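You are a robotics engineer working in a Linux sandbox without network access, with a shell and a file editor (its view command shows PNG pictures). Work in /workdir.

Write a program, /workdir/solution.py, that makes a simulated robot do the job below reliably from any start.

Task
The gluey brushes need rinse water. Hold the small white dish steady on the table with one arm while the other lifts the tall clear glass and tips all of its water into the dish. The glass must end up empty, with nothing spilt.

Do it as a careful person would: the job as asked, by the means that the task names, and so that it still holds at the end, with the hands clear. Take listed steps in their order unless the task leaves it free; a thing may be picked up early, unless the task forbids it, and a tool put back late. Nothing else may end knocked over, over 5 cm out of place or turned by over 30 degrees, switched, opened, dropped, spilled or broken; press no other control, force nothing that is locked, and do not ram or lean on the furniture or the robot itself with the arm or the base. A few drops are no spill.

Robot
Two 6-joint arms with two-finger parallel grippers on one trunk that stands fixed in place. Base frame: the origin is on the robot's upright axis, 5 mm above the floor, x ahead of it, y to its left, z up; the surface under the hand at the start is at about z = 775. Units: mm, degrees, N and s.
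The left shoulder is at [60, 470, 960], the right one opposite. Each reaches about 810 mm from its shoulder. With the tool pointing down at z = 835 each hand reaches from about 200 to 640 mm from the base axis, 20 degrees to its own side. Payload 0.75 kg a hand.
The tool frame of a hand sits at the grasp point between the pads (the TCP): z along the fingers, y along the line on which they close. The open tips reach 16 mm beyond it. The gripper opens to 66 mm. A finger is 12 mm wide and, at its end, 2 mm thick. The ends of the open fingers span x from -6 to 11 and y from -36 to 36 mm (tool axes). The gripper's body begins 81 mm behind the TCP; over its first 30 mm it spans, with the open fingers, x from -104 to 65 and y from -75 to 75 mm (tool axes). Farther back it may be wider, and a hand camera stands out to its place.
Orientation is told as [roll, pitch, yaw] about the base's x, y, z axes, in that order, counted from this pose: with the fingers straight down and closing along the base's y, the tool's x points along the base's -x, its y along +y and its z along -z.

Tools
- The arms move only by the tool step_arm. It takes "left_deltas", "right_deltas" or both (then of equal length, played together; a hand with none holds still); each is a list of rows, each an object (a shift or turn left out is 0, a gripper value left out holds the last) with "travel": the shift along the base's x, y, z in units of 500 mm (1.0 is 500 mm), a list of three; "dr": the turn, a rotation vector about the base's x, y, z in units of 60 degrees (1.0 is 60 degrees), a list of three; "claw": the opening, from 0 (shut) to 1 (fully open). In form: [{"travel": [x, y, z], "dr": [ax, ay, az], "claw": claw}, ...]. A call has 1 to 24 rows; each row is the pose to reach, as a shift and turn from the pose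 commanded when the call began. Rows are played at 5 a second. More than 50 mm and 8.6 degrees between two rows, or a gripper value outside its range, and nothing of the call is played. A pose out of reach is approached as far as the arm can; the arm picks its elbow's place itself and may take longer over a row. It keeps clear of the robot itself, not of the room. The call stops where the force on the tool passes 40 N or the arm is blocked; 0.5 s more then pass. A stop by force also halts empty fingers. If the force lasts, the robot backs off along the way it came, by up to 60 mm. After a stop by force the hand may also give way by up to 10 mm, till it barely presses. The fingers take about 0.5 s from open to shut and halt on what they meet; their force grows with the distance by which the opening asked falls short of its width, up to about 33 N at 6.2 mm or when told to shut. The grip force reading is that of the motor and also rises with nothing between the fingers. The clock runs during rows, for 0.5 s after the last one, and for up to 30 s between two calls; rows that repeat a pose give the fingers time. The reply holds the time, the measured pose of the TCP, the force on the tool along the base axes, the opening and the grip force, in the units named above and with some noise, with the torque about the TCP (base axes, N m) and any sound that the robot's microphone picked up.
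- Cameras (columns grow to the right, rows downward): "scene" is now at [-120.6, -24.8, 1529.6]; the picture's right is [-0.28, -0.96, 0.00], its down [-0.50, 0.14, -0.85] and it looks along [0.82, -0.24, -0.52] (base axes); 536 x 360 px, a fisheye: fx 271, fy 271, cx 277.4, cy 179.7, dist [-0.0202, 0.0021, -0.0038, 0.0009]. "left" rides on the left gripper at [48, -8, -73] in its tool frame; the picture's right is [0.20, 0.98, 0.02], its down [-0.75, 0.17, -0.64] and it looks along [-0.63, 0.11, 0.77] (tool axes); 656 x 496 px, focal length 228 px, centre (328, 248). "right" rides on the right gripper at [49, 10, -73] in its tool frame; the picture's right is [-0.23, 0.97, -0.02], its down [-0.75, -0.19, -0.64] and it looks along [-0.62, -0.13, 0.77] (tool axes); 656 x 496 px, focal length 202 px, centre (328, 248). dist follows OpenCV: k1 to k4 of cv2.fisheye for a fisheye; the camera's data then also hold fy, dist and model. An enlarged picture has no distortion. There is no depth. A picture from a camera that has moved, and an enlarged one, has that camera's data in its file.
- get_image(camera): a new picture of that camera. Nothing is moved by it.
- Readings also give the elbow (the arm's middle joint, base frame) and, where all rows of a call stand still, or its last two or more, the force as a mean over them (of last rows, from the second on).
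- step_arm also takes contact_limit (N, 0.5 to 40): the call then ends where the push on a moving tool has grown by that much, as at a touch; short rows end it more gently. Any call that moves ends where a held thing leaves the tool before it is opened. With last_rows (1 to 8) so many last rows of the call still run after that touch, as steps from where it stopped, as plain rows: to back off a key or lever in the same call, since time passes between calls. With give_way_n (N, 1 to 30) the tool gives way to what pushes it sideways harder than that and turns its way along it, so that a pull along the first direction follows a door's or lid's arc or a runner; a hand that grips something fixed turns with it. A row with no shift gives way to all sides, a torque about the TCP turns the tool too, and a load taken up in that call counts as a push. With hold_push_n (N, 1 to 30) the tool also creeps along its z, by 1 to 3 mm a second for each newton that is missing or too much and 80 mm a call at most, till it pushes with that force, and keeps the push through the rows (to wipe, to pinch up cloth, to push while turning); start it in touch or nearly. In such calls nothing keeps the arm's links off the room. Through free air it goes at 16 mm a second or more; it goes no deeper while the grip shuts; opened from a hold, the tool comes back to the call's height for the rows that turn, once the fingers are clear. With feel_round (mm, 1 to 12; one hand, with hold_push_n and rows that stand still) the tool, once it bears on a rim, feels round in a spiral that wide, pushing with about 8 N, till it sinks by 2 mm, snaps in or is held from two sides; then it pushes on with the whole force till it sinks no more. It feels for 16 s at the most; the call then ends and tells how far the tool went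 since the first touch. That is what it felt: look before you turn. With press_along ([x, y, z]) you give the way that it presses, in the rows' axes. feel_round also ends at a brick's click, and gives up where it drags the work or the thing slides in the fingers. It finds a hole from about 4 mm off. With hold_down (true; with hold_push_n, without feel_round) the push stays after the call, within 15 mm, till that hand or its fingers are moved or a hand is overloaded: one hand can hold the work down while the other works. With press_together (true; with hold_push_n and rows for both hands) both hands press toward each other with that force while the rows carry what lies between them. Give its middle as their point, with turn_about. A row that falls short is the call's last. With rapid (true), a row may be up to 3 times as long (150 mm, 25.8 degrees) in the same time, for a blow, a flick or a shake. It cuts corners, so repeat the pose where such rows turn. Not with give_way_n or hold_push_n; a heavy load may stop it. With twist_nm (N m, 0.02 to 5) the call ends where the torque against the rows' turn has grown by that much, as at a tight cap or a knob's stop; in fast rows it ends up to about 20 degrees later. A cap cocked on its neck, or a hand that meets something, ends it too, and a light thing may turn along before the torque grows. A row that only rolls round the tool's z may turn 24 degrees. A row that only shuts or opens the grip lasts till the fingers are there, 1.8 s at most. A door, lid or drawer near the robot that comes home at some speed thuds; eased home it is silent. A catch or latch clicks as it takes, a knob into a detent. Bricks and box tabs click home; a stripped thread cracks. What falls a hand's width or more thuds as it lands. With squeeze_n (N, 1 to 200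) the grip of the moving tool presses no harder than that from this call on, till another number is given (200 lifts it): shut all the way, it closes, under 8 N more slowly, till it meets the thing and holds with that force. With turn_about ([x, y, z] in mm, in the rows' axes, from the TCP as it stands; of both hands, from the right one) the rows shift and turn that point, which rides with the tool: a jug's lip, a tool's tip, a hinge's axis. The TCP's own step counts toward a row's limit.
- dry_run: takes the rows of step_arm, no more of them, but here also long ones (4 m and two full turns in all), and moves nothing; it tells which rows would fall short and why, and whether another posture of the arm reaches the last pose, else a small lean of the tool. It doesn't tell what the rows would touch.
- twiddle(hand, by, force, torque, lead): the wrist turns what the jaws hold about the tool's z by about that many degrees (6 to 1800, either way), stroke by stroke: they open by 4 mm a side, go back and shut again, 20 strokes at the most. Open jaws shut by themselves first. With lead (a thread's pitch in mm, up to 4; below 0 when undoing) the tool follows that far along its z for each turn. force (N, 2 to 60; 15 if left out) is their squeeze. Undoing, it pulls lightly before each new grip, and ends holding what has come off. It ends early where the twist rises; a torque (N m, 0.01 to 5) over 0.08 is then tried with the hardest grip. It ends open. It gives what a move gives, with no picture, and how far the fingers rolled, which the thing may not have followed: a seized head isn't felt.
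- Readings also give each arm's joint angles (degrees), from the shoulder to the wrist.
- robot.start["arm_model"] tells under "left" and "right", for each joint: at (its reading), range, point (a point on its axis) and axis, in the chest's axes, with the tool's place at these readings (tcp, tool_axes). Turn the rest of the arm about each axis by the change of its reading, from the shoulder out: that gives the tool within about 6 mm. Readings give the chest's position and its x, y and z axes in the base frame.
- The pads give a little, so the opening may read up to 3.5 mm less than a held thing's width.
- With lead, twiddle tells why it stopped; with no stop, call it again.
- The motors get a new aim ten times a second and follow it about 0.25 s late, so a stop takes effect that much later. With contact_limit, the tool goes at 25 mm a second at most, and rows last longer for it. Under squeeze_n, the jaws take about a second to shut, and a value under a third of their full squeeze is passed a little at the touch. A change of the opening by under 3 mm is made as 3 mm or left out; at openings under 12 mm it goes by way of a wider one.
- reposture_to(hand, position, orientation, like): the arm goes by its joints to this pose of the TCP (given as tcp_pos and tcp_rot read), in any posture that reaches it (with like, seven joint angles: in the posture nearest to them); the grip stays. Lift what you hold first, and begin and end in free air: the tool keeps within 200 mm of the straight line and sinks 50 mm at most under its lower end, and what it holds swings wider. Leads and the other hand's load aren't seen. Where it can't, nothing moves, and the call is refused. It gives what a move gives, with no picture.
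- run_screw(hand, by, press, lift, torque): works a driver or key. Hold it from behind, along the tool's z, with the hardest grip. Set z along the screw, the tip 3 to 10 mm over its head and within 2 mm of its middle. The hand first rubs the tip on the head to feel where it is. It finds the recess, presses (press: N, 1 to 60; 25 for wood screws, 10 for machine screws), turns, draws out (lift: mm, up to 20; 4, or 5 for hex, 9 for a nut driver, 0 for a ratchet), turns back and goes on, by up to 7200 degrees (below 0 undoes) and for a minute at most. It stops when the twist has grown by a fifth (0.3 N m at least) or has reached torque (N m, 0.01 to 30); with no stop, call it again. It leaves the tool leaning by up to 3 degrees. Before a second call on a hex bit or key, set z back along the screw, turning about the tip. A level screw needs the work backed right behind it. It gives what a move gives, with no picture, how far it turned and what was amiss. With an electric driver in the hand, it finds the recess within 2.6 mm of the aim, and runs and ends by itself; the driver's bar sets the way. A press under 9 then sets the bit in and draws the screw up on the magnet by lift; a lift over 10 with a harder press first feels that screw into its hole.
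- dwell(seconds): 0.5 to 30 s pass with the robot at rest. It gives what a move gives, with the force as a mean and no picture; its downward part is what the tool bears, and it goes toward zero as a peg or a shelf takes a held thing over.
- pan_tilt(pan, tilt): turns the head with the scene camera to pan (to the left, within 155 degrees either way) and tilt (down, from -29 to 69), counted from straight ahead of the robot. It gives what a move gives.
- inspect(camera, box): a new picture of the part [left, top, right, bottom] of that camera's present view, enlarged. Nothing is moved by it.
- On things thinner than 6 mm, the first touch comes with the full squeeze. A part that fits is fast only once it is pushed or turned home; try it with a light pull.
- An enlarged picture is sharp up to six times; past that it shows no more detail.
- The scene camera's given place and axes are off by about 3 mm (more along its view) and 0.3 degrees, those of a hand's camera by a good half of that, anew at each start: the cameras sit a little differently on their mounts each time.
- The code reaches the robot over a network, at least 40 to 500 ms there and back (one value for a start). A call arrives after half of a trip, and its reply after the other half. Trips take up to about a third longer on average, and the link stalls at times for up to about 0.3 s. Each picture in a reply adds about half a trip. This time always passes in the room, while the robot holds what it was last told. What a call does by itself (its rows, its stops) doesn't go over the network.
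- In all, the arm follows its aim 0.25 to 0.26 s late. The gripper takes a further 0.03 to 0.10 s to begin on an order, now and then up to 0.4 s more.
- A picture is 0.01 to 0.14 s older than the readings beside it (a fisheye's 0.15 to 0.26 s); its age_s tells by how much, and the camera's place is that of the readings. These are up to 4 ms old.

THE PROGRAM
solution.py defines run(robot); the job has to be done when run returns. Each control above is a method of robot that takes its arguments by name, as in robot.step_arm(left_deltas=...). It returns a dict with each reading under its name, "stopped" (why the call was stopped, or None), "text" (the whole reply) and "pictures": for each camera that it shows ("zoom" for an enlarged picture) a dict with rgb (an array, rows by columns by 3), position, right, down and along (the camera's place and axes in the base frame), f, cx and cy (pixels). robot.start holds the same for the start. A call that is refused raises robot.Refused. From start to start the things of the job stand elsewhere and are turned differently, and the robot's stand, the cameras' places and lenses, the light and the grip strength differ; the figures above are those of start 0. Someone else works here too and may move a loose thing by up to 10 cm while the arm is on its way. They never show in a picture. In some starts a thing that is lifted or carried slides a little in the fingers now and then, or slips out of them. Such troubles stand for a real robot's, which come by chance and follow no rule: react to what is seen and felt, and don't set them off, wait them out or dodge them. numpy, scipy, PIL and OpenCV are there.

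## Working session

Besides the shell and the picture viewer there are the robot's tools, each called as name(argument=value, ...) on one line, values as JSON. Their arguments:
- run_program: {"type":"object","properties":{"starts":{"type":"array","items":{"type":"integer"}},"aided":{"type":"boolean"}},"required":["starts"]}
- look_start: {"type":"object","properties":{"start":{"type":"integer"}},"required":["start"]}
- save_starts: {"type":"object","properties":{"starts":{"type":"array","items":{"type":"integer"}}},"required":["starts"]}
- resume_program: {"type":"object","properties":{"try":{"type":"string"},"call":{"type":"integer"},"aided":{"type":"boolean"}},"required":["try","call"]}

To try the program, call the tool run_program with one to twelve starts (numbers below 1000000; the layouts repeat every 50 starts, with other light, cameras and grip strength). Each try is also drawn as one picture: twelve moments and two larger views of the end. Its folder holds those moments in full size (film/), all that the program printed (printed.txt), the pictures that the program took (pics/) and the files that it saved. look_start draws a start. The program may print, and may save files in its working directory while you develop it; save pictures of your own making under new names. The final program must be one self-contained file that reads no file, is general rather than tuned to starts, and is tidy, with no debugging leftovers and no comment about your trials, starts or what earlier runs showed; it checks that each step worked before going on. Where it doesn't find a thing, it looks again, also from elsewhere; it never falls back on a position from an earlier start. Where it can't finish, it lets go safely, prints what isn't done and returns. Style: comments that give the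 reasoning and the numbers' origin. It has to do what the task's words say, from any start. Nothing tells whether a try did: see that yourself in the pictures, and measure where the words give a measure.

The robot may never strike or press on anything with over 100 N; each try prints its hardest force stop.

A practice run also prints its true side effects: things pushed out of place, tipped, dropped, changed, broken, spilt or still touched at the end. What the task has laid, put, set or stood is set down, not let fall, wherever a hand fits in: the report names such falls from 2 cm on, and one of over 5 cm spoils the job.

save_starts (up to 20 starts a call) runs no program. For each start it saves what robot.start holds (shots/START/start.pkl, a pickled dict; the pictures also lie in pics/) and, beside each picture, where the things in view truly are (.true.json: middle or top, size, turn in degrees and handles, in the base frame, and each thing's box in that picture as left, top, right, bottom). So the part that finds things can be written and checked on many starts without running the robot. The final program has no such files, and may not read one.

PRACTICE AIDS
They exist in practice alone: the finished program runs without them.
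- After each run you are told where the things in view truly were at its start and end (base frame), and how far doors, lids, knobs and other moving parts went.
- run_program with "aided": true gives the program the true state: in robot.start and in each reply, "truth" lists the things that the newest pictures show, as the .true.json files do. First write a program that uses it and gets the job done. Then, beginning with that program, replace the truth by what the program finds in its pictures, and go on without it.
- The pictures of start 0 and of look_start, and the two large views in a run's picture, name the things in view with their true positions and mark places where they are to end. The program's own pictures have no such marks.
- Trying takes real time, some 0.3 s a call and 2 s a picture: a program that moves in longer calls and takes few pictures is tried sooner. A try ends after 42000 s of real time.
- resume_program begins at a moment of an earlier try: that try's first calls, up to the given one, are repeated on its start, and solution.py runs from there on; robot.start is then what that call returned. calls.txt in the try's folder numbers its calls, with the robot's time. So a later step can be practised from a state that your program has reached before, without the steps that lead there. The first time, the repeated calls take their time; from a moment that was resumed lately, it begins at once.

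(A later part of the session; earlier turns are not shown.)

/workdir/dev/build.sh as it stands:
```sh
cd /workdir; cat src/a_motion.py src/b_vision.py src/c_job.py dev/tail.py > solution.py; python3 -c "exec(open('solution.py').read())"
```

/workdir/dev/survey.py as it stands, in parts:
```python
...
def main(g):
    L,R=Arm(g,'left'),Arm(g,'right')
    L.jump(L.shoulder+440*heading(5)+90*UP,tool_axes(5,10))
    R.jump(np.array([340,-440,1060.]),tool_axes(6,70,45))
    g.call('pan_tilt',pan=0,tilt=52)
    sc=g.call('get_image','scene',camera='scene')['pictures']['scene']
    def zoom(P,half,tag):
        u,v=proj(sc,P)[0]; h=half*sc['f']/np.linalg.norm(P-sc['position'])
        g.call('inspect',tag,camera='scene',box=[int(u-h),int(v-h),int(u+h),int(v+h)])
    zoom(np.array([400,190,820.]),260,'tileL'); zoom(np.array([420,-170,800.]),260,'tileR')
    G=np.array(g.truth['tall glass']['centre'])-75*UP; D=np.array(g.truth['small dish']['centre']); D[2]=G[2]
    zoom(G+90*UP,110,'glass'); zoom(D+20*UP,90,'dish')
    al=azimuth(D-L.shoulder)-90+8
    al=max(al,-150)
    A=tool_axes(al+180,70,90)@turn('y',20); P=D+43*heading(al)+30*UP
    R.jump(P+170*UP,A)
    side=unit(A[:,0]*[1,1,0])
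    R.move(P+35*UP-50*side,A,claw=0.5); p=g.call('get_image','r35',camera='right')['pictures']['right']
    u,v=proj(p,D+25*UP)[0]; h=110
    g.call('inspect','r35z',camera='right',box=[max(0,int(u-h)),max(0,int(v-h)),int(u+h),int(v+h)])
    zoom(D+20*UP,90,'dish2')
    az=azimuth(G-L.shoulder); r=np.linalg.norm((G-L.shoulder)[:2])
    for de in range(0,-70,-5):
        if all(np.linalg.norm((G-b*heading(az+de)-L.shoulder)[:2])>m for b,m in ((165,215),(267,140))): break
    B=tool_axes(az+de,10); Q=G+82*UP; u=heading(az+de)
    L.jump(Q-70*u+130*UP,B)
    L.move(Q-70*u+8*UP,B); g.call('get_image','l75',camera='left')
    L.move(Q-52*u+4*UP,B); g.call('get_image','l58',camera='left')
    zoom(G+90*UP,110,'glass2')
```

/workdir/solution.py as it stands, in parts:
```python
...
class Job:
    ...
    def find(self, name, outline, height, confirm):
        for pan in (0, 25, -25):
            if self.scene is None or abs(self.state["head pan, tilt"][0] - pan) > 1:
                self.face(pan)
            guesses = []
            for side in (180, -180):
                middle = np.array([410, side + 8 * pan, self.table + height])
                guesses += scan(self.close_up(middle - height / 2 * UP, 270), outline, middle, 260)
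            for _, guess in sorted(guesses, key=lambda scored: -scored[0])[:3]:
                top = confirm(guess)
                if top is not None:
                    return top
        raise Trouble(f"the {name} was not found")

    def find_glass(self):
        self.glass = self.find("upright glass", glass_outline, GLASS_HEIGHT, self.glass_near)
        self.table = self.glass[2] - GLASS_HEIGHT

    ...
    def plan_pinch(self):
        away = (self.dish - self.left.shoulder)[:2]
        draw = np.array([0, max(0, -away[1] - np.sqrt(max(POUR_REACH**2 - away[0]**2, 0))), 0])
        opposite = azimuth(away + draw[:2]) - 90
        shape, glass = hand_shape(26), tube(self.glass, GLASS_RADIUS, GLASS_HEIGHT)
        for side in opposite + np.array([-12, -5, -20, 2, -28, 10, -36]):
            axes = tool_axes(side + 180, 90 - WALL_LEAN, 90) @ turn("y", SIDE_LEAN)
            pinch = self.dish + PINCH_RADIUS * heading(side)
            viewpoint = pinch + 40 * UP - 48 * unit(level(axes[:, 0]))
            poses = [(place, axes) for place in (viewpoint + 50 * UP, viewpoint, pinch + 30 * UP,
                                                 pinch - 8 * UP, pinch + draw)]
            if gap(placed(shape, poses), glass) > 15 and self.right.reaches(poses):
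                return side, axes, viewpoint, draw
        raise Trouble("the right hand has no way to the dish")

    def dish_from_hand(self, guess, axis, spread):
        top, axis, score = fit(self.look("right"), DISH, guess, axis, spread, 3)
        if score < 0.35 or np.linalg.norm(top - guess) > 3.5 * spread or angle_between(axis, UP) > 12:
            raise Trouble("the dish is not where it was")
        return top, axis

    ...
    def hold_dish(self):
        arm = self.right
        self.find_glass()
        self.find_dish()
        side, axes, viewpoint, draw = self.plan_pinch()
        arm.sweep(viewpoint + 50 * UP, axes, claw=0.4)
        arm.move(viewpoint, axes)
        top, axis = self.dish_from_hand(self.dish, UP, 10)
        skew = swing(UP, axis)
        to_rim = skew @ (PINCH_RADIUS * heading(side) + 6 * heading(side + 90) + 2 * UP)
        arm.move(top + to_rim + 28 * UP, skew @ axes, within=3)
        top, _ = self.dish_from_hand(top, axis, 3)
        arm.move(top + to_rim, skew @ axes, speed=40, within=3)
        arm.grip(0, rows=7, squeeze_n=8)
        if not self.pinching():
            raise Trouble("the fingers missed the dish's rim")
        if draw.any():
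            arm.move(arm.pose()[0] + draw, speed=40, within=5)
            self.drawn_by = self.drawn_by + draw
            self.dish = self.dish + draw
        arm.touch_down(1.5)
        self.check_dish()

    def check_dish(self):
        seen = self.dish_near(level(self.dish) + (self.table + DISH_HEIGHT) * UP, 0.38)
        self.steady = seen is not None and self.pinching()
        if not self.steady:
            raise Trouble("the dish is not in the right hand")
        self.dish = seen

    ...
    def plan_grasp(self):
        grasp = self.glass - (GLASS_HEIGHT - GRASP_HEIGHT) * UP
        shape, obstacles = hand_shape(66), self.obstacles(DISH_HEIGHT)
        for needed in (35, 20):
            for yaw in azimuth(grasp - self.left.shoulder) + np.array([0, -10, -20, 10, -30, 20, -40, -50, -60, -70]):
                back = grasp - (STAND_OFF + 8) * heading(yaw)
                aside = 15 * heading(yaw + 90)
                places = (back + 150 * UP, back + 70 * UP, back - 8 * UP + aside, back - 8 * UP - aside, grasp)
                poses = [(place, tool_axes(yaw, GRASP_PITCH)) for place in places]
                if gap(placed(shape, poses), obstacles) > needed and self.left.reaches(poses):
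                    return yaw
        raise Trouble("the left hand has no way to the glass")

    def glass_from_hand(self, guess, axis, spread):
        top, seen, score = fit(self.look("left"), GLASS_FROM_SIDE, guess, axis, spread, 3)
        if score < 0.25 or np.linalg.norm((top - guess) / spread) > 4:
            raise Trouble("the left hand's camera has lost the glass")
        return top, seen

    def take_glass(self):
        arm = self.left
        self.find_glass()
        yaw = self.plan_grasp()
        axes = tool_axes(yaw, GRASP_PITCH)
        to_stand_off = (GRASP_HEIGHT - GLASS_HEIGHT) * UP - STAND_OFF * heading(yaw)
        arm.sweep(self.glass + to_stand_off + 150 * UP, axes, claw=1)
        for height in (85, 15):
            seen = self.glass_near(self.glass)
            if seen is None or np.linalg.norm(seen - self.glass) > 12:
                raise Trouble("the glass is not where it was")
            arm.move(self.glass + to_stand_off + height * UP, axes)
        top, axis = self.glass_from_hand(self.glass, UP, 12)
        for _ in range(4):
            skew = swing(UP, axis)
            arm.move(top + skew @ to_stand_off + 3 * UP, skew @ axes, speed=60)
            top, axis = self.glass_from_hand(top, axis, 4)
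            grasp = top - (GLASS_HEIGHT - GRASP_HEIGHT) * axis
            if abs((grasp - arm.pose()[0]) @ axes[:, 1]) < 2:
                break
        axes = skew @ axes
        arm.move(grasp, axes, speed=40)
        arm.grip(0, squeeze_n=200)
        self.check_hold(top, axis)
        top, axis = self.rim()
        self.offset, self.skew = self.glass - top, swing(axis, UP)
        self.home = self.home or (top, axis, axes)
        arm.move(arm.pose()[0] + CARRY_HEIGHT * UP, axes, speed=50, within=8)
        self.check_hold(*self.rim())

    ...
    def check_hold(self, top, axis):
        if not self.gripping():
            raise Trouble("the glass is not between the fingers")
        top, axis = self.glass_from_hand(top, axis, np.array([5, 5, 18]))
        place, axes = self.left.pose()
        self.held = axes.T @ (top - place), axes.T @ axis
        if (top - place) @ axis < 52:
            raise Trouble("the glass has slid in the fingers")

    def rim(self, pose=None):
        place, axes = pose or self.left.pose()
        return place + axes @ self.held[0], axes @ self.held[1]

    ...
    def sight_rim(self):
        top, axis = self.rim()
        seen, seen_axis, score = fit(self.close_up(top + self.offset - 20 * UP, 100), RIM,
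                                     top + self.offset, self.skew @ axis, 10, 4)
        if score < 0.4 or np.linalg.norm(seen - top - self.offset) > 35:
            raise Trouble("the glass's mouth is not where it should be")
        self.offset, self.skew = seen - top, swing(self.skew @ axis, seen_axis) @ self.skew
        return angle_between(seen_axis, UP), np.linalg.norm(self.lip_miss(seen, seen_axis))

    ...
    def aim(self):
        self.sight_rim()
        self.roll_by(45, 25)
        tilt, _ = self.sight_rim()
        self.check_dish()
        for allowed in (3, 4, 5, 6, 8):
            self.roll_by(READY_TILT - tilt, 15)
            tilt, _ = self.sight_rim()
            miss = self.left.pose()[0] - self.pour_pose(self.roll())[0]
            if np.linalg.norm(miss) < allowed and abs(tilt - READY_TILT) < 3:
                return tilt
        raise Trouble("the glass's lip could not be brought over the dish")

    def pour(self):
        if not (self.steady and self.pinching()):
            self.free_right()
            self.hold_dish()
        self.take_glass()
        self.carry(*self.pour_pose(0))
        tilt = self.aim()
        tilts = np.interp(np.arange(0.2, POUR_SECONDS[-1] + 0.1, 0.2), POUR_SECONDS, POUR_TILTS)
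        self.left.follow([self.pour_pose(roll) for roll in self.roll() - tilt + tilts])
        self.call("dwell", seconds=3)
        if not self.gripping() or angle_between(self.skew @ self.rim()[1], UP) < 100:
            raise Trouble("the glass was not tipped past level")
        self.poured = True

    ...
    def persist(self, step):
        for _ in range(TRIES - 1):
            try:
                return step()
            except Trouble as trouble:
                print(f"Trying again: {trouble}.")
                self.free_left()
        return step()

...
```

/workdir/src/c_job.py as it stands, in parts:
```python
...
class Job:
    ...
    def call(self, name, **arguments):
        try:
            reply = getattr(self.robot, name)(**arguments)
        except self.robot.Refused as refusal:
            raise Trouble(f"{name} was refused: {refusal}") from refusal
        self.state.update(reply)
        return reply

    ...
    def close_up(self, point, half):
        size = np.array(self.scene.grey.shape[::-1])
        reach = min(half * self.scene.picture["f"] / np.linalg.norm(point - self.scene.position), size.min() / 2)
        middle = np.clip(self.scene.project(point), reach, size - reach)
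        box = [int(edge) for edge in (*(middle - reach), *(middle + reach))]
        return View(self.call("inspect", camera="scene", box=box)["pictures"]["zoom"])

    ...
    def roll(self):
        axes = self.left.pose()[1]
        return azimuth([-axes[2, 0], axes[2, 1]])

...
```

```bash
cd /workdir && cp -r src dev/src_v1 && cat > src/a_motion.py <<'E'
"""Hold the small white dish with the right hand and empty the tall glass into it with the left.

The right hand pinches the dish's rim. The left takes the glass from the side, rolls it about the
fingers until its lip lies over the dish, pours, and stands it back where it was. Both things are
found by fitting their outlines to the pictures. The arms' readings are some degrees off, so each
grasp is aimed with that hand's own camera, and the pour with the scene camera, which sees lip and
dish in the same frame.

Units are mm, degrees and s, in the base frame. A vessel's pose is its "top" (the middle of its rim)
and its "axis" (pointing out of its mouth); a hand's pose is a place and a matrix of tool axes.
"""

import cv2
import numpy as np
from scipy.spatial import cKDTree
from scipy.spatial.transform import Rotation


class Trouble(Exception):
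    """A step did not work."""


# ------------------------------------------------------------------------------------------ geometry

UP = np.array([0.0, 0.0, 1.0])
FINGERS_DOWN = np.diag([-1.0, 1.0, -1.0])  # the tool's axes at roll = pitch = yaw = 0


def unit(v):
    return v / np.linalg.norm(v, axis=-1, keepdims=True)


def level(v):
    return v * [1, 1, 0]


def turn(axis, degrees):
    return Rotation.from_euler(axis, degrees, degrees=True).as_matrix()


def heading(degrees):
    return turn("z", degrees)[:, 0]


def azimuth(v):
    return np.degrees(np.arctan2(v[1], v[0]))


def angle_between(a, b):
    return np.degrees(np.arccos(np.clip(a @ b, -1, 1)))


def swing(a, b):
    """The smallest rotation that takes direction a to direction b."""
    return Rotation.align_vectors([b], [a])[0].as_matrix()


def tool_axes(yaw, pitch, roll=0.0):
    """Tool axes with the fingers heading along yaw, pitch below level, rolled about themselves."""
    return turn("z", yaw) @ turn("y", pitch - 90) @ FINGERS_DOWN @ turn("z", roll)


def eased(seconds):
    """Fractions of a move, one for each row (5 a second), with a soft start and stop against slosh."""
    rows = max(3, int(np.ceil(5 * seconds)))
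    return (1 - np.cos(np.pi * np.arange(1, rows + 1) / rows)) / 2


# ---------------------------------------------------------------------------------------------- arms

# From the robot's arm model: shoulder to elbow, elbow to wrist, wrist to TCP, and the angle by which
# the cranked upper arm leads the shoulder's reading.
UPPER_ARM, FOREARM, HAND, ELBOW_CRANK = 305.9, 300.0, 200.0, 11.3


class Arm:
    """One arm. Its six joints are waist, shoulder, elbow, forearm roll, wrist bend and tool roll."""

    def __init__(self, job, side, rest_reach, rest_axes):
        self.job, self.side = job, side
        self.shoulder = np.array([60.0, 470.0 if side == "left" else -470.0, 960.0])
        # The wrist is singular when straight, so each arm keeps to one sign of its bend: the left
        # hand is bent up from the forearm to lie level, the right one down.
        self.bend = -1 if side == "left" else 1
        # At rest the hand waits ahead of its own shoulder, above the glass and out of the camera's way.
        self.rest = self.shoulder + rest_reach * unit(level(rest_axes[:, 2])) + 90 * UP, rest_axes
        self.command = self.joints_for(*self.pose())
        # Friction and weight leave each joint off its command, by an angle that depends on the way it
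        # last turned. These rough first values (a centimetre at the hand) are measured anew by each move.
        self.lag = {1: np.array([-0.3, 0.5, -0.6, -0.3, 0.0, -0.6]),
                    -1: np.array([0.3, 2.0, 0.7, 0.3, 0.6, 0.6])}

    def reading(self, name):
        return np.array(self.job.state[f"{self.side}_{name}"])

    def place(self):
        return self.reading("tcp_pos")

    def pose(self):
        return self.place(), turn("xyz", self.reading("tcp_rot")) @ FINGERS_DOWN

    def joints_for(self, place, axes):
        """Inverse kinematics with the elbow up."""
        wrist = place - HAND * axes[:, 2] - self.shoulder
        span = min(np.linalg.norm(wrist), UPPER_ARM + FOREARM - 1)
        at_elbow = np.arccos((UPPER_ARM**2 + FOREARM**2 - span**2) / (2 * UPPER_ARM * FOREARM))
        at_shoulder = np.arccos((UPPER_ARM**2 + span**2 - FOREARM**2) / (2 * UPPER_ARM * span))
        waist = azimuth(wrist)
        shoulder = angle_between(unit(wrist), UP) - np.degrees(at_shoulder) - ELBOW_CRANK
        elbow = 180 + ELBOW_CRANK - np.degrees(at_elbow)
        hand = turn("ZY", [waist, shoulder + elbow - 90]).T @ axes @ tool_axes(0, 0).T
        s = self.bend
        return np.array([waist, shoulder, elbow,
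                         azimuth([-s * hand[2, 0], s * hand[1, 0]]),
                         s * np.degrees(np.arccos(np.clip(hand[0, 0], -1, 1))),
                         azimuth([s * hand[0, 2], s * hand[0, 1]])])

    def pose_at(self, joints):
        """Forward kinematics."""
        waist, shoulder, elbow = joints[:3]
        forearm = turn("ZY", [waist, shoulder + elbow - 90])
        axes = forearm @ turn("XYX", joints[3:]) @ tool_axes(0, 0)
        upper = turn("ZY", [waist, shoulder + ELBOW_CRANK])[:, 2]
        return self.shoulder + UPPER_ARM * upper + FOREARM * forearm[:, 0] + HAND * axes[:, 2], axes

    def rows(self, poses, claw=None):
        """The poses as step_arm takes them: from the last command, in units of 500 mm and 60 degrees."""
        place0, axes0 = self.pose_at(self.command)
        rows = []
        for place, axes in poses:
            spin = Rotation.from_matrix(axes @ axes0.T).as_rotvec(degrees=True)
            rows.append({"travel": ((place - place0) / 500).tolist(), "dr": (spin / 60).tolist()})
            if claw is not None:
                rows[-1]["claw"] = claw
        return {f"{self.side}_deltas": rows}

    def reaches(self, poses):
        """Whether the poses can be reached with room for corrections before a stop or a straight joint."""
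        joints = np.array([self.joints_for(*pose) for pose in poses])
        bend = self.bend * joints[:, 4]
        if joints[:, 1].max() > 68 or joints[:, 2].min() < 32 or bend.min() < 12 or bend.max() > 100:
            return False
        if np.abs(joints[:, [3, 5]]).max() > 165:
            return False
        return "fall short" not in self.job.call("dry_run", **self.rows(poses))["text"]

    def check(self, reply):
        if reply["stopped"] or "out of reach" in reply["text"]:
            self.command = self.joints_for(*self.pose())  # a stopped arm goes on from where it is
            raise Trouble(f"the {self.side} arm stopped ({reply['stopped'] or 'out of reach'})")

    def unfold(self):
        """Go to the rest pose by the joints, which puts the wrist on its working side."""
        place, axes = self.rest
        joints = self.joints_for(place, axes)
        # The robot counts the left arm's waist and rolls mirrored, and lists an unused third joint.
        like = np.insert(joints * [self.bend, 1, 1, self.bend, 1, self.bend], 2, 0)
        angles = Rotation.from_matrix(axes @ FINGERS_DOWN).as_euler("xyz", degrees=True)
        reply = self.job.call("reposture_to", hand=self.side, position=place.tolist(),
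                              orientation=angles.tolist(), like=like.tolist())
        self.command = joints
        self.check(reply)

    def play(self, commands, claw=None, **options):
        for first in range(0, len(commands), 24):  # a call takes 24 rows
            batch = commands[first:first + 24]
            reply = self.job.call("step_arm", **self.rows(map(self.pose_at, batch), claw), **options)
            self.command = batch[-1]
            self.check(reply)

    def follow(self, poses, **options):
        """Make the readings pass through the poses, one a row, by leading each joint by its lag."""
        start = self.joints_for(*self.pose())
        at, lag, way = start, start - self.command, np.zeros(6)
        commands = [self.command]
        for pose in poses + poses[-1:]:
            step = self.joints_for(*pose) - at
            # A step worth under a millimetre at the hand is no reason to reverse a joint.
            step[np.abs(step) < [0.08, 0.12, 0.15, 0.5, 0.3, 0.5]] = 0
            at = at + step
            way = np.where(step != 0, np.sign(step), way)
            wanted = np.select([way > 0, way < 0], [self.lag[1], self.lag[-1]], lag)
            lag = lag + np.clip(wanted - lag, -1.2, 1.2)  # spread over a few rows, so as not to jerk
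            (place0, axes0), (place1, axes1) = self.pose_at(commands[-1]), self.pose_at(at - lag)
            parts = max(np.linalg.norm(place1 - place0) / 45,  # a row may be 50 mm and 8.6 degrees
                        np.degrees(Rotation.from_matrix(axes1 @ axes0.T).magnitude()) / 8)
            commands.extend(np.linspace(commands[-1], at - lag, int(parts) + 2)[1:])
        self.play(commands[1:], **options)
        end = self.joints_for(*self.pose())
        stuck = np.abs(end - start) < 0.06  # such a joint needs a little more lead than it just had
        seen = end - self.command - way * stuck * [0.1, 0.3, 0.3, 0.2, 0.2, 0.2]
        for sign in (1, -1):
            self.lag[sign] = np.where(way == sign, seen, self.lag[sign])

    def move(self, place, axes=None, speed=120, within=None):
        """Move in a straight line; with within, correct a few times until the hand is that near."""
        axes = self.pose()[1] if axes is None else axes
        for _ in range(5):
            place0, axes0 = self.pose()
            spin = Rotation.from_matrix(axes @ axes0.T).as_rotvec()
            length = max(np.linalg.norm(place - place0), HAND * np.linalg.norm(spin))
            self.follow([(place0 + u * (place - place0), Rotation.from_rotvec(u * spin).as_matrix() @ axes0)
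                         for u in eased(length / speed)])
            if within is None or np.linalg.norm(self.place() - place) < within:
                break

    def sweep(self, place, axes, **options):
        """A long move through free air, even in the joints so that the wrist never straightens."""
        start, goal = self.joints_for(*self.pose()), self.joints_for(place, axes)
        seconds = max(np.linalg.norm(place - self.place()) / 150, np.abs(goal - start).max() / 30)
        self.follow([self.pose_at(start + u * (goal - start)) for u in eased(seconds)], **options)

    def withdraw(self, height):
        """Rise to the height, then go to rest."""
        if self.place()[2] < height - 15:
            self.move(level(self.place()) + height * UP, speed=80, within=15)
        if np.linalg.norm(self.place() - self.rest[0]) > 40:
            self.sweep(*self.rest)

    def touch_down(self):
        """Lower the command by 3 mm (a few newtons on this soft arm) until the hand stops following."""
        place, axes = self.pose_at(self.command)
        for depth in range(3, 70, 3):
            height = self.place()[2]
            self.play([self.joints_for(place - depth * UP, axes)] * 2)
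            if self.place()[2] > height - 1:
                return
        raise Trouble(f"the {self.side} hand did not feel the table")

    def grip(self, claw, rows=4, **options):
        self.play([self.command] * rows, claw, **options)
E
cat > src/b_vision.py <<'E'


# -------------------------------------------------------------------------------------------- seeing

# The vessels' dimensions. With no depth camera, it is their size that gives their distance.
GLASS_HEIGHT, GLASS_RADIUS = 150.0, 31.0
DISH_HEIGHT, DISH_RADIUS = 29.0, 44.5
DISH_PROFILE = [(43.6, DISH_HEIGHT), (DISH_RADIUS, 27.5), (42.5, 20), (38.5, 12), (31, 5)]  # radius, height

WATER_TINT = 0.025  # a centimetre of this water takes some 5 % more red than green; half of that counts


class View:
    """A picture with its camera."""

    def __init__(self, picture):
        self.picture = picture
        self.position = np.array(picture["position"])
        self.axes = np.array([picture["right"], picture["down"], picture["along"]])
        # Contrasts are taken as ratios, to be free of the light; the 20 keeps grain in black parts small.
        self.grey = picture["rgb"].astype(np.float32).mean(axis=2) + 20

    def project(self, points):
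        x, y, z = np.moveaxis((points - self.position) @ self.axes.T, -1, 0)
        scale = self.picture["f"] / np.maximum(z, 1)
        if self.picture.get("model") == "fisheye":
            off_axis = np.maximum(np.hypot(x, y), 1e-6)
            angle = np.arctan2(off_axis, z)
            bent = angle * np.polyval([*self.picture["dist"][::-1], 1], angle**2)
            scale = self.picture["f"] * bent / off_axis
        return np.stack([self.picture["cx"] + scale * x, self.picture["cy"] + scale * y], axis=-1)

    def pixels_per_mm(self, point):
        return self.picture["f"] / max((point - self.position) @ self.axes[2], 50)


def sample(image, pixels):
    return cv2.remap(image, pixels.astype(np.float32), None, cv2.INTER_LINEAR)


# A cue takes a view and a tolerance in pixels. It gives a function that scores short strokes, given by
# their pixels and outward normals: 1 on a clear edge of the cue's kind, 0 on none.

def any_edge(view, width):
    """An edge along the stroke, however faint: clear glass and white on white have little contrast."""
    smooth = cv2.GaussianBlur(np.log(view.grey), (0, 0), 1.2)
    dx, dy = (cv2.Sobel(smooth, cv2.CV_32F, *order, scale=1 / 8) for order in ((1, 0), (0, 1)))
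    crest = cv2.Canny(np.int16(dx * 2e4), np.int16(dy * 2e4), 1, 1, L2gradient=True) > 0
    grain = max(4 * np.percentile(np.hypot(dx, dy), 30), 0.004)  # from the picture's blank parts
    weight = crest / (dx**2 + dy**2 + grain**2) * width * np.sqrt(2 * np.pi)
    # Directions as doubled angles, so that the two flanks of a line add up under the blur.
    doubled = np.float32(np.dstack([(dx**2 - dy**2) * weight, 2 * dx * dy * weight]))
    field = cv2.GaussianBlur(doubled, (0, 0), width)

    def score(pixels, normals):
        nx, ny = np.moveaxis(normals, -1, 0)
        found = sample(field, pixels)
        return np.tanh(np.maximum(found[..., 0] * (nx**2 - ny**2) + found[..., 1] * 2 * nx * ny, -0.2))
    return score


def outermost_edge(view, width):
    """An edge with none beside it on the outside: a glass wall shows many lines within its outline."""
    edge = any_edge(view, width)
    return lambda pixels, normals: (edge(pixels, normals)
                                    - 0.7 * np.maximum(edge(pixels + 3 * width * normals, normals), 0))


def contrast(view, width):
    """How much darker the inside of a stroke is than its outside; 0 beyond the picture's border."""
    grey = cv2.GaussianBlur(view.grey, (0, 0), 0.7 * width)

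    def step(pixels, normals):
        outside, inside = (sample(grey, pixels + side * width * normals) for side in (1, -1))
        return (outside - inside) / (outside + inside + 1) * (np.minimum(outside, inside) > 19)
    return step


def strong_edge(view, width):
    """A step either way: the dish is darker than the table but lighter than its own shadow."""
    step = contrast(view, width)
    return lambda pixels, normals: np.tanh(np.abs(step(pixels, normals)) / 0.1)


def dark_band_edge(view, width):
    """A step into the dark: seen from above, the glass's rim is a dark band."""
    step = contrast(view, width)
    return lambda pixels, normals: np.tanh(np.maximum(step(pixels, normals), 0) / 0.2)


def ring(radius, strokes, height=0.0):
    angle = np.linspace(np.pi, -np.pi, strokes + 1)
    return np.stack([radius * np.cos(angle), radius * np.sin(angle), np.full_like(angle, height)], axis=1)


# An outline gives the lines of a vessel that an eye sees, clockwise about what they enclose. Its frame
# has its origin at the vessel's top, z along its axis and x toward the eye.

def dish_outline(eye):
    rings = np.vstack([ring(radius, 72, height - DISH_HEIGHT) for radius, height in DISH_PROFILE])
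    seen = (rings - eye)[:, :2] * (eye[2] / (eye[2] - rings[:, 2:]))
    hull = cv2.convexHull(seen.astype(np.float32), returnPoints=False)[:, 0]
    return [rings[np.append(hull, hull[0])]]


def rim_outline(eye):
    """The outer and the inner edge of the glass's 2 mm rim."""
    order = 1 if eye[2] > 0 else -1
    return [ring(GLASS_RADIUS + 1, 48)[::order], ring(GLASS_RADIUS - 1, 48)[::-order]]


def glass_outline(eye):
    """The glass's rim and its two sides, which taper slightly toward the foot."""
    cosine = min(GLASS_RADIUS / eye[0], 1)
    radius, height = np.linspace([GLASS_RADIUS + 0.5, -5], [GLASS_RADIUS - 1, 5 - GLASS_HEIGHT], 27).T
    side = np.stack([radius * cosine, radius * np.sqrt(1 - cosine**2), height], axis=1)
    return [ring(GLASS_RADIUS, 44)[::1 if eye[2] > 0 else -1], side, side[::-1] * [1, -1, 1]]


# The stages of a fit, from coarse to fine: outline, cue and tolerance in mm.
DISH = [(dish_outline, any_edge, 4), (dish_outline, any_edge, 2),
        (dish_outline, strong_edge, 1.2), (dish_outline, strong_edge, 0.5)]
DISH_ON_TABLE = DISH[2:]  # two unknowns need no coarse stages, which the holding hand's edges mislead
RIM = [(rim_outline, any_edge, 4), (rim_outline, any_edge, 2),
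       (rim_outline, dark_band_edge, 1), (rim_outline, dark_band_edge, 0.5)]
GLASS = [(glass_outline, any_edge, 4), (glass_outline, any_edge, 2)]
GLASS_FROM_ABOVE = GLASS + RIM[2:]
GLASS_FROM_SIDE = GLASS + [(glass_outline, outermost_edge, 0.9), (glass_outline, outermost_edge, 0.6)]


def frames_facing(eye, tops, axes):
    across = unit(np.cross(axes, eye - tops))
    return np.stack([np.cross(across, axes), across, axes], axis=-2)


def trace(view, outline, tops, axes):
    """The outline's strokes in the picture, as pixels and outward normals, for many poses at once."""
    frames = frames_facing(view.position, tops, axes)
    lines = outline(frames[0] @ (view.position - tops[0]))
    pixels = [view.project(tops[:, None] + line @ frames) for line in lines]
    strokes = np.hstack([np.diff(p, axis=1) for p in pixels])
    return np.hstack([(p[:, 1:] + p[:, :-1]) / 2 for p in pixels]), unit(strokes[..., ::-1] * [1, -1] + 1e-9)


def fit(view, stages, top, axis, spread, lean):
    """The top and axis that match the picture best, and their score, by differential evolution.

    The search starts about the given pose, uncertain by spread (mm, one or one per axis) and lean
    (degrees). The score is roughly the share of the outline that is clearly seen.
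    """
    dice = np.random.default_rng(0)
    sideways = frames_facing(view.position, top, axis)[:2] * np.radians(lean)
    guesses = np.vstack([np.zeros(5), dice.normal(size=(6000, 5))])
    for outline, cue, width in stages:
        score = cue(view, max(width * view.pixels_per_mm(top), 1.0))
        for _ in range(7):
            tops, axes = top + guesses[:, :3] * spread, unit(axis + guesses[:, 3:] @ sideways)
            scores = score(*trace(view, outline, tops, axes)).mean(axis=1)
            # A weak pull toward the expected pose settles ties in the coarse stages.
            ranks = np.argsort(0.0003 * width**2 * (guesses**2).sum(axis=1) - scores)[:50]
            best = guesses[ranks]
            a, b, c = best[dice.integers(len(best), size=(3, 500))]
            # Distance shows least in a picture, so the guesses are stirred most along the line of sight.
            stir = dice.normal(size=a.shape) * 0.02
            stir[:, :3] += dice.normal(size=(len(a), 1)) * (top - view.position) / 400 / np.max(spread)
            guesses = np.vstack([best, a + 0.6 * (b - c) + width * stir])
    return tops[ranks[0]], axes[ranks[0]], scores[ranks[0]]


def scan(view, outline, middle, half):
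    """The three likeliest (score, top) of an upright vessel in a level square about middle."""
    steps = np.arange(-half, half, 4.0)
    tops = middle + np.stack(np.meshgrid(steps, steps, [0]), axis=-1).reshape(-1, 3)
    tops = np.vstack([middle, tops])
    scores = any_edge(view, 2.0)(*trace(view, outline, tops, np.broadcast_to(UP, tops.shape))).mean(axis=1)
    found = []
    for _ in range(3):
        best = scores.argmax()
        found.append((scores[best], tops[best]))
        scores[np.linalg.norm(tops - tops[best], axis=1) < 30] = -1
    return found


def shows_water(view, middle, radius):
    """Whether the bottom of a vessel of this radius is tinted against the table around it."""
    def tint(radii):
        pixels = view.project(middle + np.array([ring(r, 40) for r in radii]))
        rgb = sample(view.picture["rgb"].astype(np.float32), pixels) + 1
        return np.median(np.log(rgb[..., 1] / rgb[..., 0]))
    return tint([6, 12, 18]) - tint([radius + 12, radius + 16]) > WATER_TINT
E
```

```text
(no output)
```

```bash
cd /workdir && cat > src/c_job.py <<'E'


# ----------------------------------------------------------------------------------------- clearance

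def block(*spans):
    grids = [np.linspace(low, high, int((high - low) // 10) + 2) for low, high in spans]
    return np.stack(np.meshgrid(*grids), axis=-1).reshape(-1, 3)


def hand_shape(opening):
    """Points that fill a hand, in its tool frame: rail, camera bracket, wrist and the wedge-shaped fingers."""
    parts = [block((-22, 22), (-75, 75), (-111, -81)), block((-104, 65), (-22, 22), (-125, -78)),
             block((-28, 28), (-28, 28), (-230, -125))]
    for back in range(0, 100, 10):
        growth = min(back / 65, 1)
        finger = block((-6 - 16 * growth, 6 + 16 * growth), (0, 2 + 30 * growth), (16 - back, 16 - back))
        parts += [(finger + [0, opening / 2, 0]) * [1, side, 1] for side in (1, -1)]
    return np.vstack(parts)


def tube(top, radius, height):
    return top + np.vstack([ring(radius, 24, -depth) for depth in np.arange(0, height + 1, 10)])


def placed(shape, poses):
    return np.vstack([place + shape @ axes.T for place, axes in poses])


def gap(points, others):
    """The least distance between two sets of points, as far as it matters."""
    return min(cKDTree(others).query(points, distance_upper_bound=60)[0].min(), 60)


# ------------------------------------------------------------------------------------------- the job

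TRIES = 6

# The dish is wider than the gripper, so it is pinched by its wall, with the fingers leaning as that
# does. They also lean along the rim, which leaves the space over the dish to the glass and the camera.
PINCH_RADIUS, WALL_LEAN, SIDE_LEAN = 41.5, 17.0, 32.0
PINCH_CLAW = 0.4  # 26 mm: a centimetre of play on either side of the wall

# The glass is taken at its middle, the fingers pointing a little down, so that the gripper's body
# (65 mm below them) clears the table.
GRASP_HEIGHT, GRASP_PITCH = 80.0, 10.0
STAND_OFF = GLASS_RADIUS + 16 + 19  # from here the tips, 16 beyond the TCP, are 19 short of the glass
OVERHEAD = 150.0  # this far above the grasp the whole hand passes over the glass
CARRY_HEIGHT = 36.0  # of the glass's foot: more than the arm sags, little enough for a glass of water

# Water that falls from above the shallow dish's rim has the speed to climb out again. So the lip comes
# down to the rim's level, where the glass may rest on it lightly, and stops short of the middle by the
# stream's throw. The heel (the foot's lowest point) stays above the brush and the scale.
LIP_HEIGHT, LIP_SHORT, HEEL_HEIGHT = 28.0, 18.0, 21.0
# The wrist stays at one height while pouring, since the shoulder sticks whenever it reverses. At this
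# one the rolled gripper's rail (75 mm each way) clears the table.
WRIST_HEIGHT = 140.0
POUR_REACH = 720.0  # from the left shoulder to the dish; beyond it the wrist would straighten

# A finger's depth of water reaches the lip at about 80 degrees. A thin trickle breaks into spray and a
# gush overshoots, so the glass goes briskly to level, slowly while it drains, and then well past level.
READY_TILT = 72.0
POUR_SECONDS, POUR_TILTS = [0, 1.2, 2.8, 4.6], [READY_TILT, 89, 95, 112]


class Job:
    def __init__(self, robot):
        self.robot = robot
        self.state = dict(robot.start)
        self.left = Arm(self, "left", 440, tool_axes(5, GRASP_PITCH))
        self.right = Arm(self, "right", 280, tool_axes(5, 70, 45))
        self.scene = None  # the scene camera's present view
        self.table = 775.0  # nominal, until the glass has been measured
        self.glass = self.dish = None  # their tops, as the scene camera sees them
        self.drawn_by = np.zeros(3)  # how far the dish has been slid toward the left arm
        self.steady = False  # whether the right hand holds the dish
        self.held = None  # the carried glass's top and axis in the left tool frame
        self.home = None  # its top and axis, and the tool's axes, as they read when it was picked up
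        self.offset, self.skew = np.zeros(3), np.eye(3)  # from the left arm's readings to the scene camera's
        self.poured = False

    def call(self, name, **arguments):
        try:
            reply = getattr(self.robot, name)(**arguments)
        except self.robot.Refused as refusal:
            raise Trouble(f"{name} was refused ({refusal})") from refusal
        self.state.update(reply)
        return reply

    # Finding things with the scene camera.

    def look(self, camera):
        return View(self.call("get_image", camera=camera)["pictures"][camera])

    def close_up(self, point, half):
        """An enlarged scene picture that spans about half (mm) to each side of the point."""
        size = np.array(self.scene.grey.shape[::-1])
        reach = min(half * self.scene.picture["f"] / np.linalg.norm(point - self.scene.position), size.min() / 2)
        middle = np.clip(self.scene.project(point), reach, size - reach)
        box = [int(edge) for edge in (*(middle - reach), *(middle + reach))]
        return View(self.call("inspect", camera="scene", box=box)["pictures"]["zoom"])

    def glass_near(self, guess):
        top, _, score = fit(self.close_up(guess - 60 * UP, 110), GLASS_FROM_ABOVE, guess, UP, 10, 0)
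        # A ring of another size would fit at a height that no glass on this table can have.
        return top if score > 0.4 and abs(top[2] - guess[2]) < 35 else None

    def dish_near(self, guess, needed=0.48):
        guess = level(guess) + (self.table + DISH_HEIGHT) * UP
        top, _, score = fit(self.close_up(guess, 90), DISH_ON_TABLE, guess, UP, np.array([8, 8, 0]), 0)
        return top if score > needed else None

    def find(self, name, outline, height, confirm):
        """Search the table within the arms' reach, half by half; failing that, with the head turned."""
        for pan in (0, 25, -25):
            if self.scene is None or abs(self.state["head pan, tilt"][0] - pan) > 1:
                self.call("pan_tilt", pan=pan, tilt=52)
                self.scene = self.look("scene")
            guesses = []
            for side in (180, -180):
                middle = np.array([410, side + 8 * pan, self.table + height])  # a degree of pan is 8 mm there
                guesses += scan(self.close_up(middle - height / 2 * UP, 270), outline, middle, 260)
            for _, guess in sorted(guesses, key=lambda scored: -scored[0])[:3]:
                top = confirm(guess)
                if top is not None:
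                    return top
        raise Trouble(f"the {name} was not found")

    def find_glass(self):
        self.glass = self.find("upright glass", glass_outline, GLASS_HEIGHT, self.glass_near)
        self.table = self.glass[2] - GLASS_HEIGHT  # its crisp rim is the best gauge of distance in view

    def find_dish(self):
        self.dish = self.find("dish", dish_outline, DISH_HEIGHT, self.dish_near)

    # The right hand and the dish.

    def plan_pinch(self):
        """Choose the side of the dish to pinch: near the one across from the glass's lip."""
        away = level(self.dish - self.left.shoulder)
        draw = np.array([0, max(0, -away[1] - np.sqrt(max(POUR_REACH**2 - away[0]**2, 0))), 0])
        across = azimuth(away + draw) - 90
        shape, glass = hand_shape(66 * PINCH_CLAW), tube(self.glass, GLASS_RADIUS, GLASS_HEIGHT)
        for side in across + np.array([-12, -5, -20, 2, -28, 10, -36]):
            axes = tool_axes(side + 180, 90 - WALL_LEAN, 90) @ turn("y", SIDE_LEAN)
            pinch = self.dish + PINCH_RADIUS * heading(side)
            viewpoint = pinch + 40 * UP - 48 * unit(level(axes[:, 0]))  # the fingers hide little from here
            places = (viewpoint + 50 * UP, viewpoint, pinch + 30 * UP, pinch - 8 * UP, pinch + draw)
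            poses = [(place, axes) for place in places]
            if gap(placed(shape, poses), glass) > 15 and self.right.reaches(poses):
                return side, axes, viewpoint, draw
        raise Trouble("the right hand has no way to the dish")

    def dish_from_hand(self, guess, axis, spread):
        top, axis, score = fit(self.look("right"), DISH, guess, axis, spread, 3)
        if score < 0.35 or np.linalg.norm(top - guess) > 3.5 * spread or angle_between(axis, UP) > 12:
            raise Trouble("the dish is not where it was")
        return top, axis

    def pinching(self):
        return 2 < self.right.reading("opening") < 11  # the curved wall keeps the pads some 6 mm apart

    def hold_dish(self):
        arm = self.right
        self.find_glass()
        self.find_dish()
        side, axes, viewpoint, draw = self.plan_pinch()
        arm.sweep(viewpoint + 50 * UP, axes, claw=PINCH_CLAW)
        arm.move(viewpoint, axes)
        top, axis = self.dish_from_hand(self.dish, UP, 10)
        skew = swing(UP, axis)  # the dish stands level, so its apparent lean is the readings' error
        # The leaning tips meet the wall to one side of the TCP; 6 mm along the rim make up for that.
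        to_rim = skew @ (PINCH_RADIUS * heading(side) + 6 * heading(side + 90) + 2 * UP)
        arm.move(top + to_rim + 28 * UP, skew @ axes, within=3)
        top, _ = self.dish_from_hand(top, axis, 3)
        arm.move(top + to_rim, skew @ axes, speed=40, within=3)
        arm.grip(0, rows=7, squeeze_n=8)  # firm enough to steady it, too light to lever it off the table
        if not self.pinching():
            raise Trouble("the fingers missed the dish's rim")
        if draw.any():  # the left arm cannot pour this far away, so the dish is slid toward it first
            arm.move(arm.place() + draw, speed=40, within=5)
            self.dish, self.drawn_by = self.dish + draw, self.drawn_by + draw
        arm.touch_down()
        self.check_dish()

    def check_dish(self):
        seen = self.dish_near(self.dish, needed=0.38)  # the hand hides part of the outline
        self.steady = seen is not None and self.pinching()
        if not self.steady:
            raise Trouble("the dish is not in the right hand")
        self.dish = seen

    def slide_dish_back(self):
        """Undo a slide that was more than half of the 5 cm by which a thing may end out of place."""
        if self.pinching() and np.linalg.norm(self.drawn_by) > 25:
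            self.right.move(self.right.place() - self.drawn_by, speed=20)
            self.right.touch_down()
            self.drawn_by = np.zeros(3)

    def free_right(self):
        self.steady = False
        self.right.grip(PINCH_CLAW)
        self.right.withdraw(self.table + DISH_HEIGHT + 70)

    # The left hand and the glass.

    def obstacles(self, dish_height):
        dish = tube(level(self.dish) + (self.table + dish_height) * UP, DISH_RADIUS, dish_height)
        return np.vstack([placed(hand_shape(6), [self.right.pose()]), dish])

    def plan_grasp(self):
        """Choose the heading of the fingers: as near to straight out from the shoulder as there is room."""
        grasp = level(self.glass) + (self.table + GRASP_HEIGHT) * UP
        straight = azimuth(grasp - self.left.shoulder)
        shape, obstacles = hand_shape(66), self.obstacles(DISH_HEIGHT)
        for needed in (35, 20):
            for yaw in straight + np.array([0, -10, -20, 10, -30, 20, -40, -50, -60, -70]):
                # The way in, widened by the corrections that the hand's camera may ask for.
                back, aside = grasp - (STAND_OFF + 8) * heading(yaw), 15 * heading(yaw + 90)
                places = (back + OVERHEAD * UP, back + OVERHEAD / 2 * UP,
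                          back - 8 * UP + aside, back - 8 * UP - aside, grasp)
                poses = [(place, tool_axes(yaw, GRASP_PITCH)) for place in places]
                if gap(placed(shape, poses), obstacles) > needed and self.left.reaches(poses):
                    return yaw
        raise Trouble("the left hand has no way to the glass")

    def glass_from_hand(self, guess, axis, spread):
        top, axis, score = fit(self.look("left"), GLASS_FROM_SIDE, guess, axis, spread, 3)
        if score < 0.25 or np.linalg.norm((top - guess) / spread) > 4:
            raise Trouble("the left hand's camera has lost the glass")
        return top, axis

    def take_glass(self):
        arm = self.left
        self.find_glass()
        yaw = self.plan_grasp()
        planned = tool_axes(yaw, GRASP_PITCH)
        to_stand_off = (GRASP_HEIGHT - GLASS_HEIGHT) * UP - STAND_OFF * heading(yaw)
        arm.sweep(self.glass + to_stand_off + OVERHEAD * UP, planned, claw=1)
        for height in (85, 15):  # someone may move the glass, so look before each part of the way down
            seen = self.glass_near(self.glass)
            if seen is None or np.linalg.norm(seen - self.glass) > 12:
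                raise Trouble("the glass is not where it was")
            arm.move(self.glass + to_stand_off + height * UP, planned)
        top, axis = self.glass_from_hand(self.glass, UP, 12)
        for _ in range(4):  # the open fingers clear the glass by 2 mm a side, so line up that well
            skew = swing(UP, axis)
            axes = skew @ planned
            arm.move(top + skew @ to_stand_off + 3 * UP, axes, speed=60)
            top, axis = self.glass_from_hand(top, axis, 4)
            grasp = top - (GLASS_HEIGHT - GRASP_HEIGHT) * axis
            if abs((grasp - arm.place()) @ axes[:, 1]) < 2:
                break
        arm.move(grasp, axes, speed=40)
        arm.grip(0, squeeze_n=200)
        self.measure_hold(top, axis)
        top, axis = self.rim()
        self.offset, self.skew = self.glass - top, swing(axis, UP)
        self.home = self.home or (top, axis, axes)
        arm.move(arm.place() + CARRY_HEIGHT * UP, axes, speed=50, within=8)
        self.check_hold()

    def gripping(self):
        return 52 < self.left.reading("opening") < 65

    def measure_hold(self, top, axis):
        if not self.gripping():
            raise Trouble("the glass is not between the fingers")
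        top, axis = self.glass_from_hand(top, axis, 5 + 13 * np.abs(axis))  # it can slide far only lengthwise
        place, axes = self.left.pose()
        self.held = axes.T @ (top - place), axes.T @ axis

    def check_hold(self):
        self.measure_hold(*self.rim())
        # Held nearer to its mouth, the glass would drag its foot, and the lower finger would meet the dish.
        if self.held[0] @ self.held[1] < 52:
            raise Trouble("the glass has slid in the fingers")

    def rim(self, pose=None):
        """The held glass's top and axis, by the readings or with the hand at the given pose."""
        place, axes = pose or self.left.pose()
        return place + axes @ self.held[0], axes @ self.held[1]

    def carry(self, place, axes):
        """Carry the glass on an arc about the shoulder, round the dish, and check the hold on the way."""
        arm = self.left
        place0, axes0 = arm.pose()
        arc = azimuth(place - arm.shoulder) - azimuth(place0 - arm.shoulder)
        unturned = turn("z", -arc) @ (place - arm.shoulder)
        spin = Rotation.from_matrix(turn("z", -arc) @ axes @ axes0.T).as_rotvec()

        def at(u, detour):
            waist = turn("z", u * arc + detour * np.sin(np.pi * u))
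            return (arm.shoulder + waist @ ((1 - u) * (place0 - arm.shoulder) + u * unturned),
                    waist @ Rotation.from_rotvec(u * spin).as_matrix() @ axes0)

        def merit(detour):  # up to 20 mm of room are worth a detour
            room = gap(placed(shape, [at(u, detour) for u in np.linspace(0.1, 0.9, 9)]), others)
            return min(room, 20) - detour / 2

        shape = np.vstack([hand_shape(60), (tube(self.rim()[0], GLASS_RADIUS, GLASS_HEIGHT) - place0) @ axes0])
        others = self.obstacles(2 * CARRY_HEIGHT) - self.offset  # counted tall, so as not to pass over it
        detour = max(range(0, 25, 4), key=merit)
        legs = int(np.linalg.norm(place - place0) // 120) + 1
        for leg in range(legs):
            arm.follow([at((leg + u) / legs, detour) for u in eased(1.6)])
            self.check_hold()

    def standing_pose(self, stand, height):
        """The hand's pose with the glass upright at this height over a stand such as self.home."""
        top, axis, axes = stand
        axes = swing(axes @ self.held[1], axis) @ axes
        return top - axes @ self.held[0] + height * UP, axes

    def set_down(self, stand):
        # The first centimetre takes up the joints' friction, which would else feel like the table.
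        self.left.move(*self.standing_pose(stand, CARRY_HEIGHT - 12), speed=40)
        self.left.touch_down()
        self.held = None

    def put_back(self):
        if self.held is None:
            self.take_glass()
        else:
            self.roll_by(-50, 25)
            self.roll_by(-self.roll(), 30)
            self.check_hold()
        self.carry(*self.standing_pose(self.home, CARRY_HEIGHT))
        self.set_down(self.home)

    def free_left(self):
        """Stand the glass on the table if it is still carried, let go, back off and go to rest."""
        arm = self.left
        if self.held is not None and self.gripping():
            away = level(arm.place() + self.offset - self.dish)
            spot = level(self.dish) + unit(away) * max(np.linalg.norm(away), DISH_RADIUS + GLASS_RADIUS + 25)
            stand = spot + (self.table + GLASS_HEIGHT) * UP - self.offset, self.skew.T @ UP, arm.pose()[1]
            place, axes = self.standing_pose(stand, CARRY_HEIGHT)
            arm.move(place, speed=40)  # up first: the heel swings down as a tipped glass is righted
            arm.move(place, axes, speed=80)
            self.set_down(stand)
        self.held = None
        place, axes = arm.pose()
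        if place[2] < self.table + GLASS_HEIGHT:
            arm.grip(1)
            arm.move(place - (STAND_OFF + 4) * unit(level(axes[:, 2])) + 15 * UP, axes, speed=50)
        arm.withdraw(self.table + GRASP_HEIGHT + OVERHEAD)

    # Pouring.

    def roll(self):
        """How far the left hand is rolled about its fingers."""
        axes = self.left.pose()[1]
        return azimuth([-axes[2, 0], axes[2, 1]])

    def pour_pose(self, roll):
        """The left hand's pose at this roll: lip toward the dish, as low as lip and heel allow."""
        def glass_at(roll):
            top, axis = self.rim((self.offset, tool_axes(yaw, pitch, roll)))
            axis = self.skew @ axis
            return top + GLASS_RADIUS * unit(axis * axis[2] - UP), axis  # the lip is the rim's lowest point

        heel = np.interp(roll, [50, 70], [CARRY_HEIGHT, HEEL_HEIGHT])
        yaw, pitch = azimuth(self.dish - self.left.shoulder), GRASP_PITCH
        for _ in range(4):  # place, yaw and pitch depend on each other, weakly
            lip, axis = glass_at(max(roll, 60))  # up to 60 degrees the glass turns on the spot, beside the dish
            place = self.dish - LIP_SHORT * unit(level(axis)) - lip
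            lip, axis = glass_at(roll)
            place[2] = self.table + max(LIP_HEIGHT, heel + GLASS_HEIGHT * axis[2]) - lip[2]
            yaw = azimuth(place - self.left.shoulder)
            pitch = np.degrees(np.arcsin((self.table + WRIST_HEIGHT - place[2] - self.offset[2]) / HAND))
        return place, tool_axes(yaw, pitch, roll)

    def roll_by(self, degrees, rate):
        """Go along the pouring poses, joining them within the first half of the move."""
        start = self.roll()
        astray = self.left.place() - self.pour_pose(start)[0]
        poses = []
        for u in eased(max(abs(degrees) / rate, np.linalg.norm(astray) / 40)):
            place, axes = self.pour_pose(start + u * degrees)
            poses.append((place + max(0, 1 - 2 * u) * astray, axes))
        self.left.follow(poses)

    def sight_rim(self):
        """Correct the left arm's readings by where the glass's mouth is seen. Returns the glass's tilt."""
        top, axis = self.rim()
        expected = top + self.offset
        seen, seen_axis, score = fit(self.close_up(expected - 20 * UP, 100), RIM, expected, self.skew @ axis, 10, 4)
        surprise = np.linalg.norm(seen - expected) if score > 0.4 else np.inf
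        if surprise > 15 or not self.gripping():  # more than the arm sags over one move: has the glass slid?
            self.check_hold()
            top, axis = self.rim()
        if surprise > 35:
            raise Trouble("the glass's mouth is not where it should be")
        self.offset, self.skew = seen - top, swing(self.skew @ axis, seen_axis) @ self.skew
        return angle_between(seen_axis, UP)

    def aim(self):
        """Tip the glass to just short of pouring, with its lip seen over the dish. Returns its tilt."""
        self.sight_rim()
        self.roll_by(45, 25)
        tilt = self.sight_rim()
        self.check_dish()
        for allowed in (3, 4, 5, 6, 8):  # friction spoils small corrections, so the demand eases
            self.roll_by(READY_TILT - tilt, 15)
            tilt = self.sight_rim()
            miss = np.linalg.norm(self.left.place() - self.pour_pose(self.roll())[0])
            if miss < allowed and abs(tilt - READY_TILT) < 3:
                return tilt
        raise Trouble("the glass's lip could not be brought over the dish")

    def pour(self):
        if not (self.steady and self.pinching()):
            self.free_right()
            self.hold_dish()
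        self.take_glass()
        self.carry(*self.pour_pose(0))
        tilt = self.aim()
        # One call of 23 rows, so that no pause falls into the stream.
        tilts = np.interp(np.arange(0.2, POUR_SECONDS[-1] + 0.1, 0.2), POUR_SECONDS, POUR_TILTS)
        self.left.follow([self.pour_pose(roll) for roll in self.roll() - tilt + tilts])
        self.call("dwell", seconds=3)  # for the last drops
        if not self.gripping() or angle_between(self.skew @ self.rim()[1], UP) < 100:
            raise Trouble("the glass was not tipped past level")
        self.poured = True

    # The whole.

    def persist(self, step):
        """Try a step until it works, each time from a standing glass and a free left hand."""
        for _ in range(TRIES - 1):
            try:
                return step()
            except Trouble as trouble:
                print(f"Trying again: {trouble}.")
                self.free_left()
        return step()

    def work(self):
        self.left.unfold()
        self.right.unfold()
        self.persist(self.pour)
        self.persist(self.put_back)

    def check_result(self):
        if not self.poured:
            raise Trouble("the water has not been poured into the dish")
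        self.find_glass()
        self.find_dish()
        foot, pool = self.glass - (GLASS_HEIGHT - 10) * UP, self.dish - (DISH_HEIGHT - 12) * UP
        if shows_water(self.close_up(foot, 90), foot, GLASS_RADIUS):
            raise Trouble("the glass does not look empty")
        if not shows_water(self.close_up(pool, 90), pool, DISH_RADIUS):
            raise Trouble("no water shows in the dish")


def run(robot):
    job = Job(robot)
    undone = []
    # However far the work gets, the hands put things down and come clear.
    for step in (job.work, job.free_left, job.slide_dish_back, job.free_right, job.check_result):
        try:
            step()
        except Trouble as trouble:
            undone.append(str(trouble))
    print(f"Not done: {'; '.join(undone)}." if undone else "Done: the glass stands empty, its water is in the dish.")
E
sh dev/build.sh && awk 'length>120' src/*.py | wc -l
```

```text
0
```

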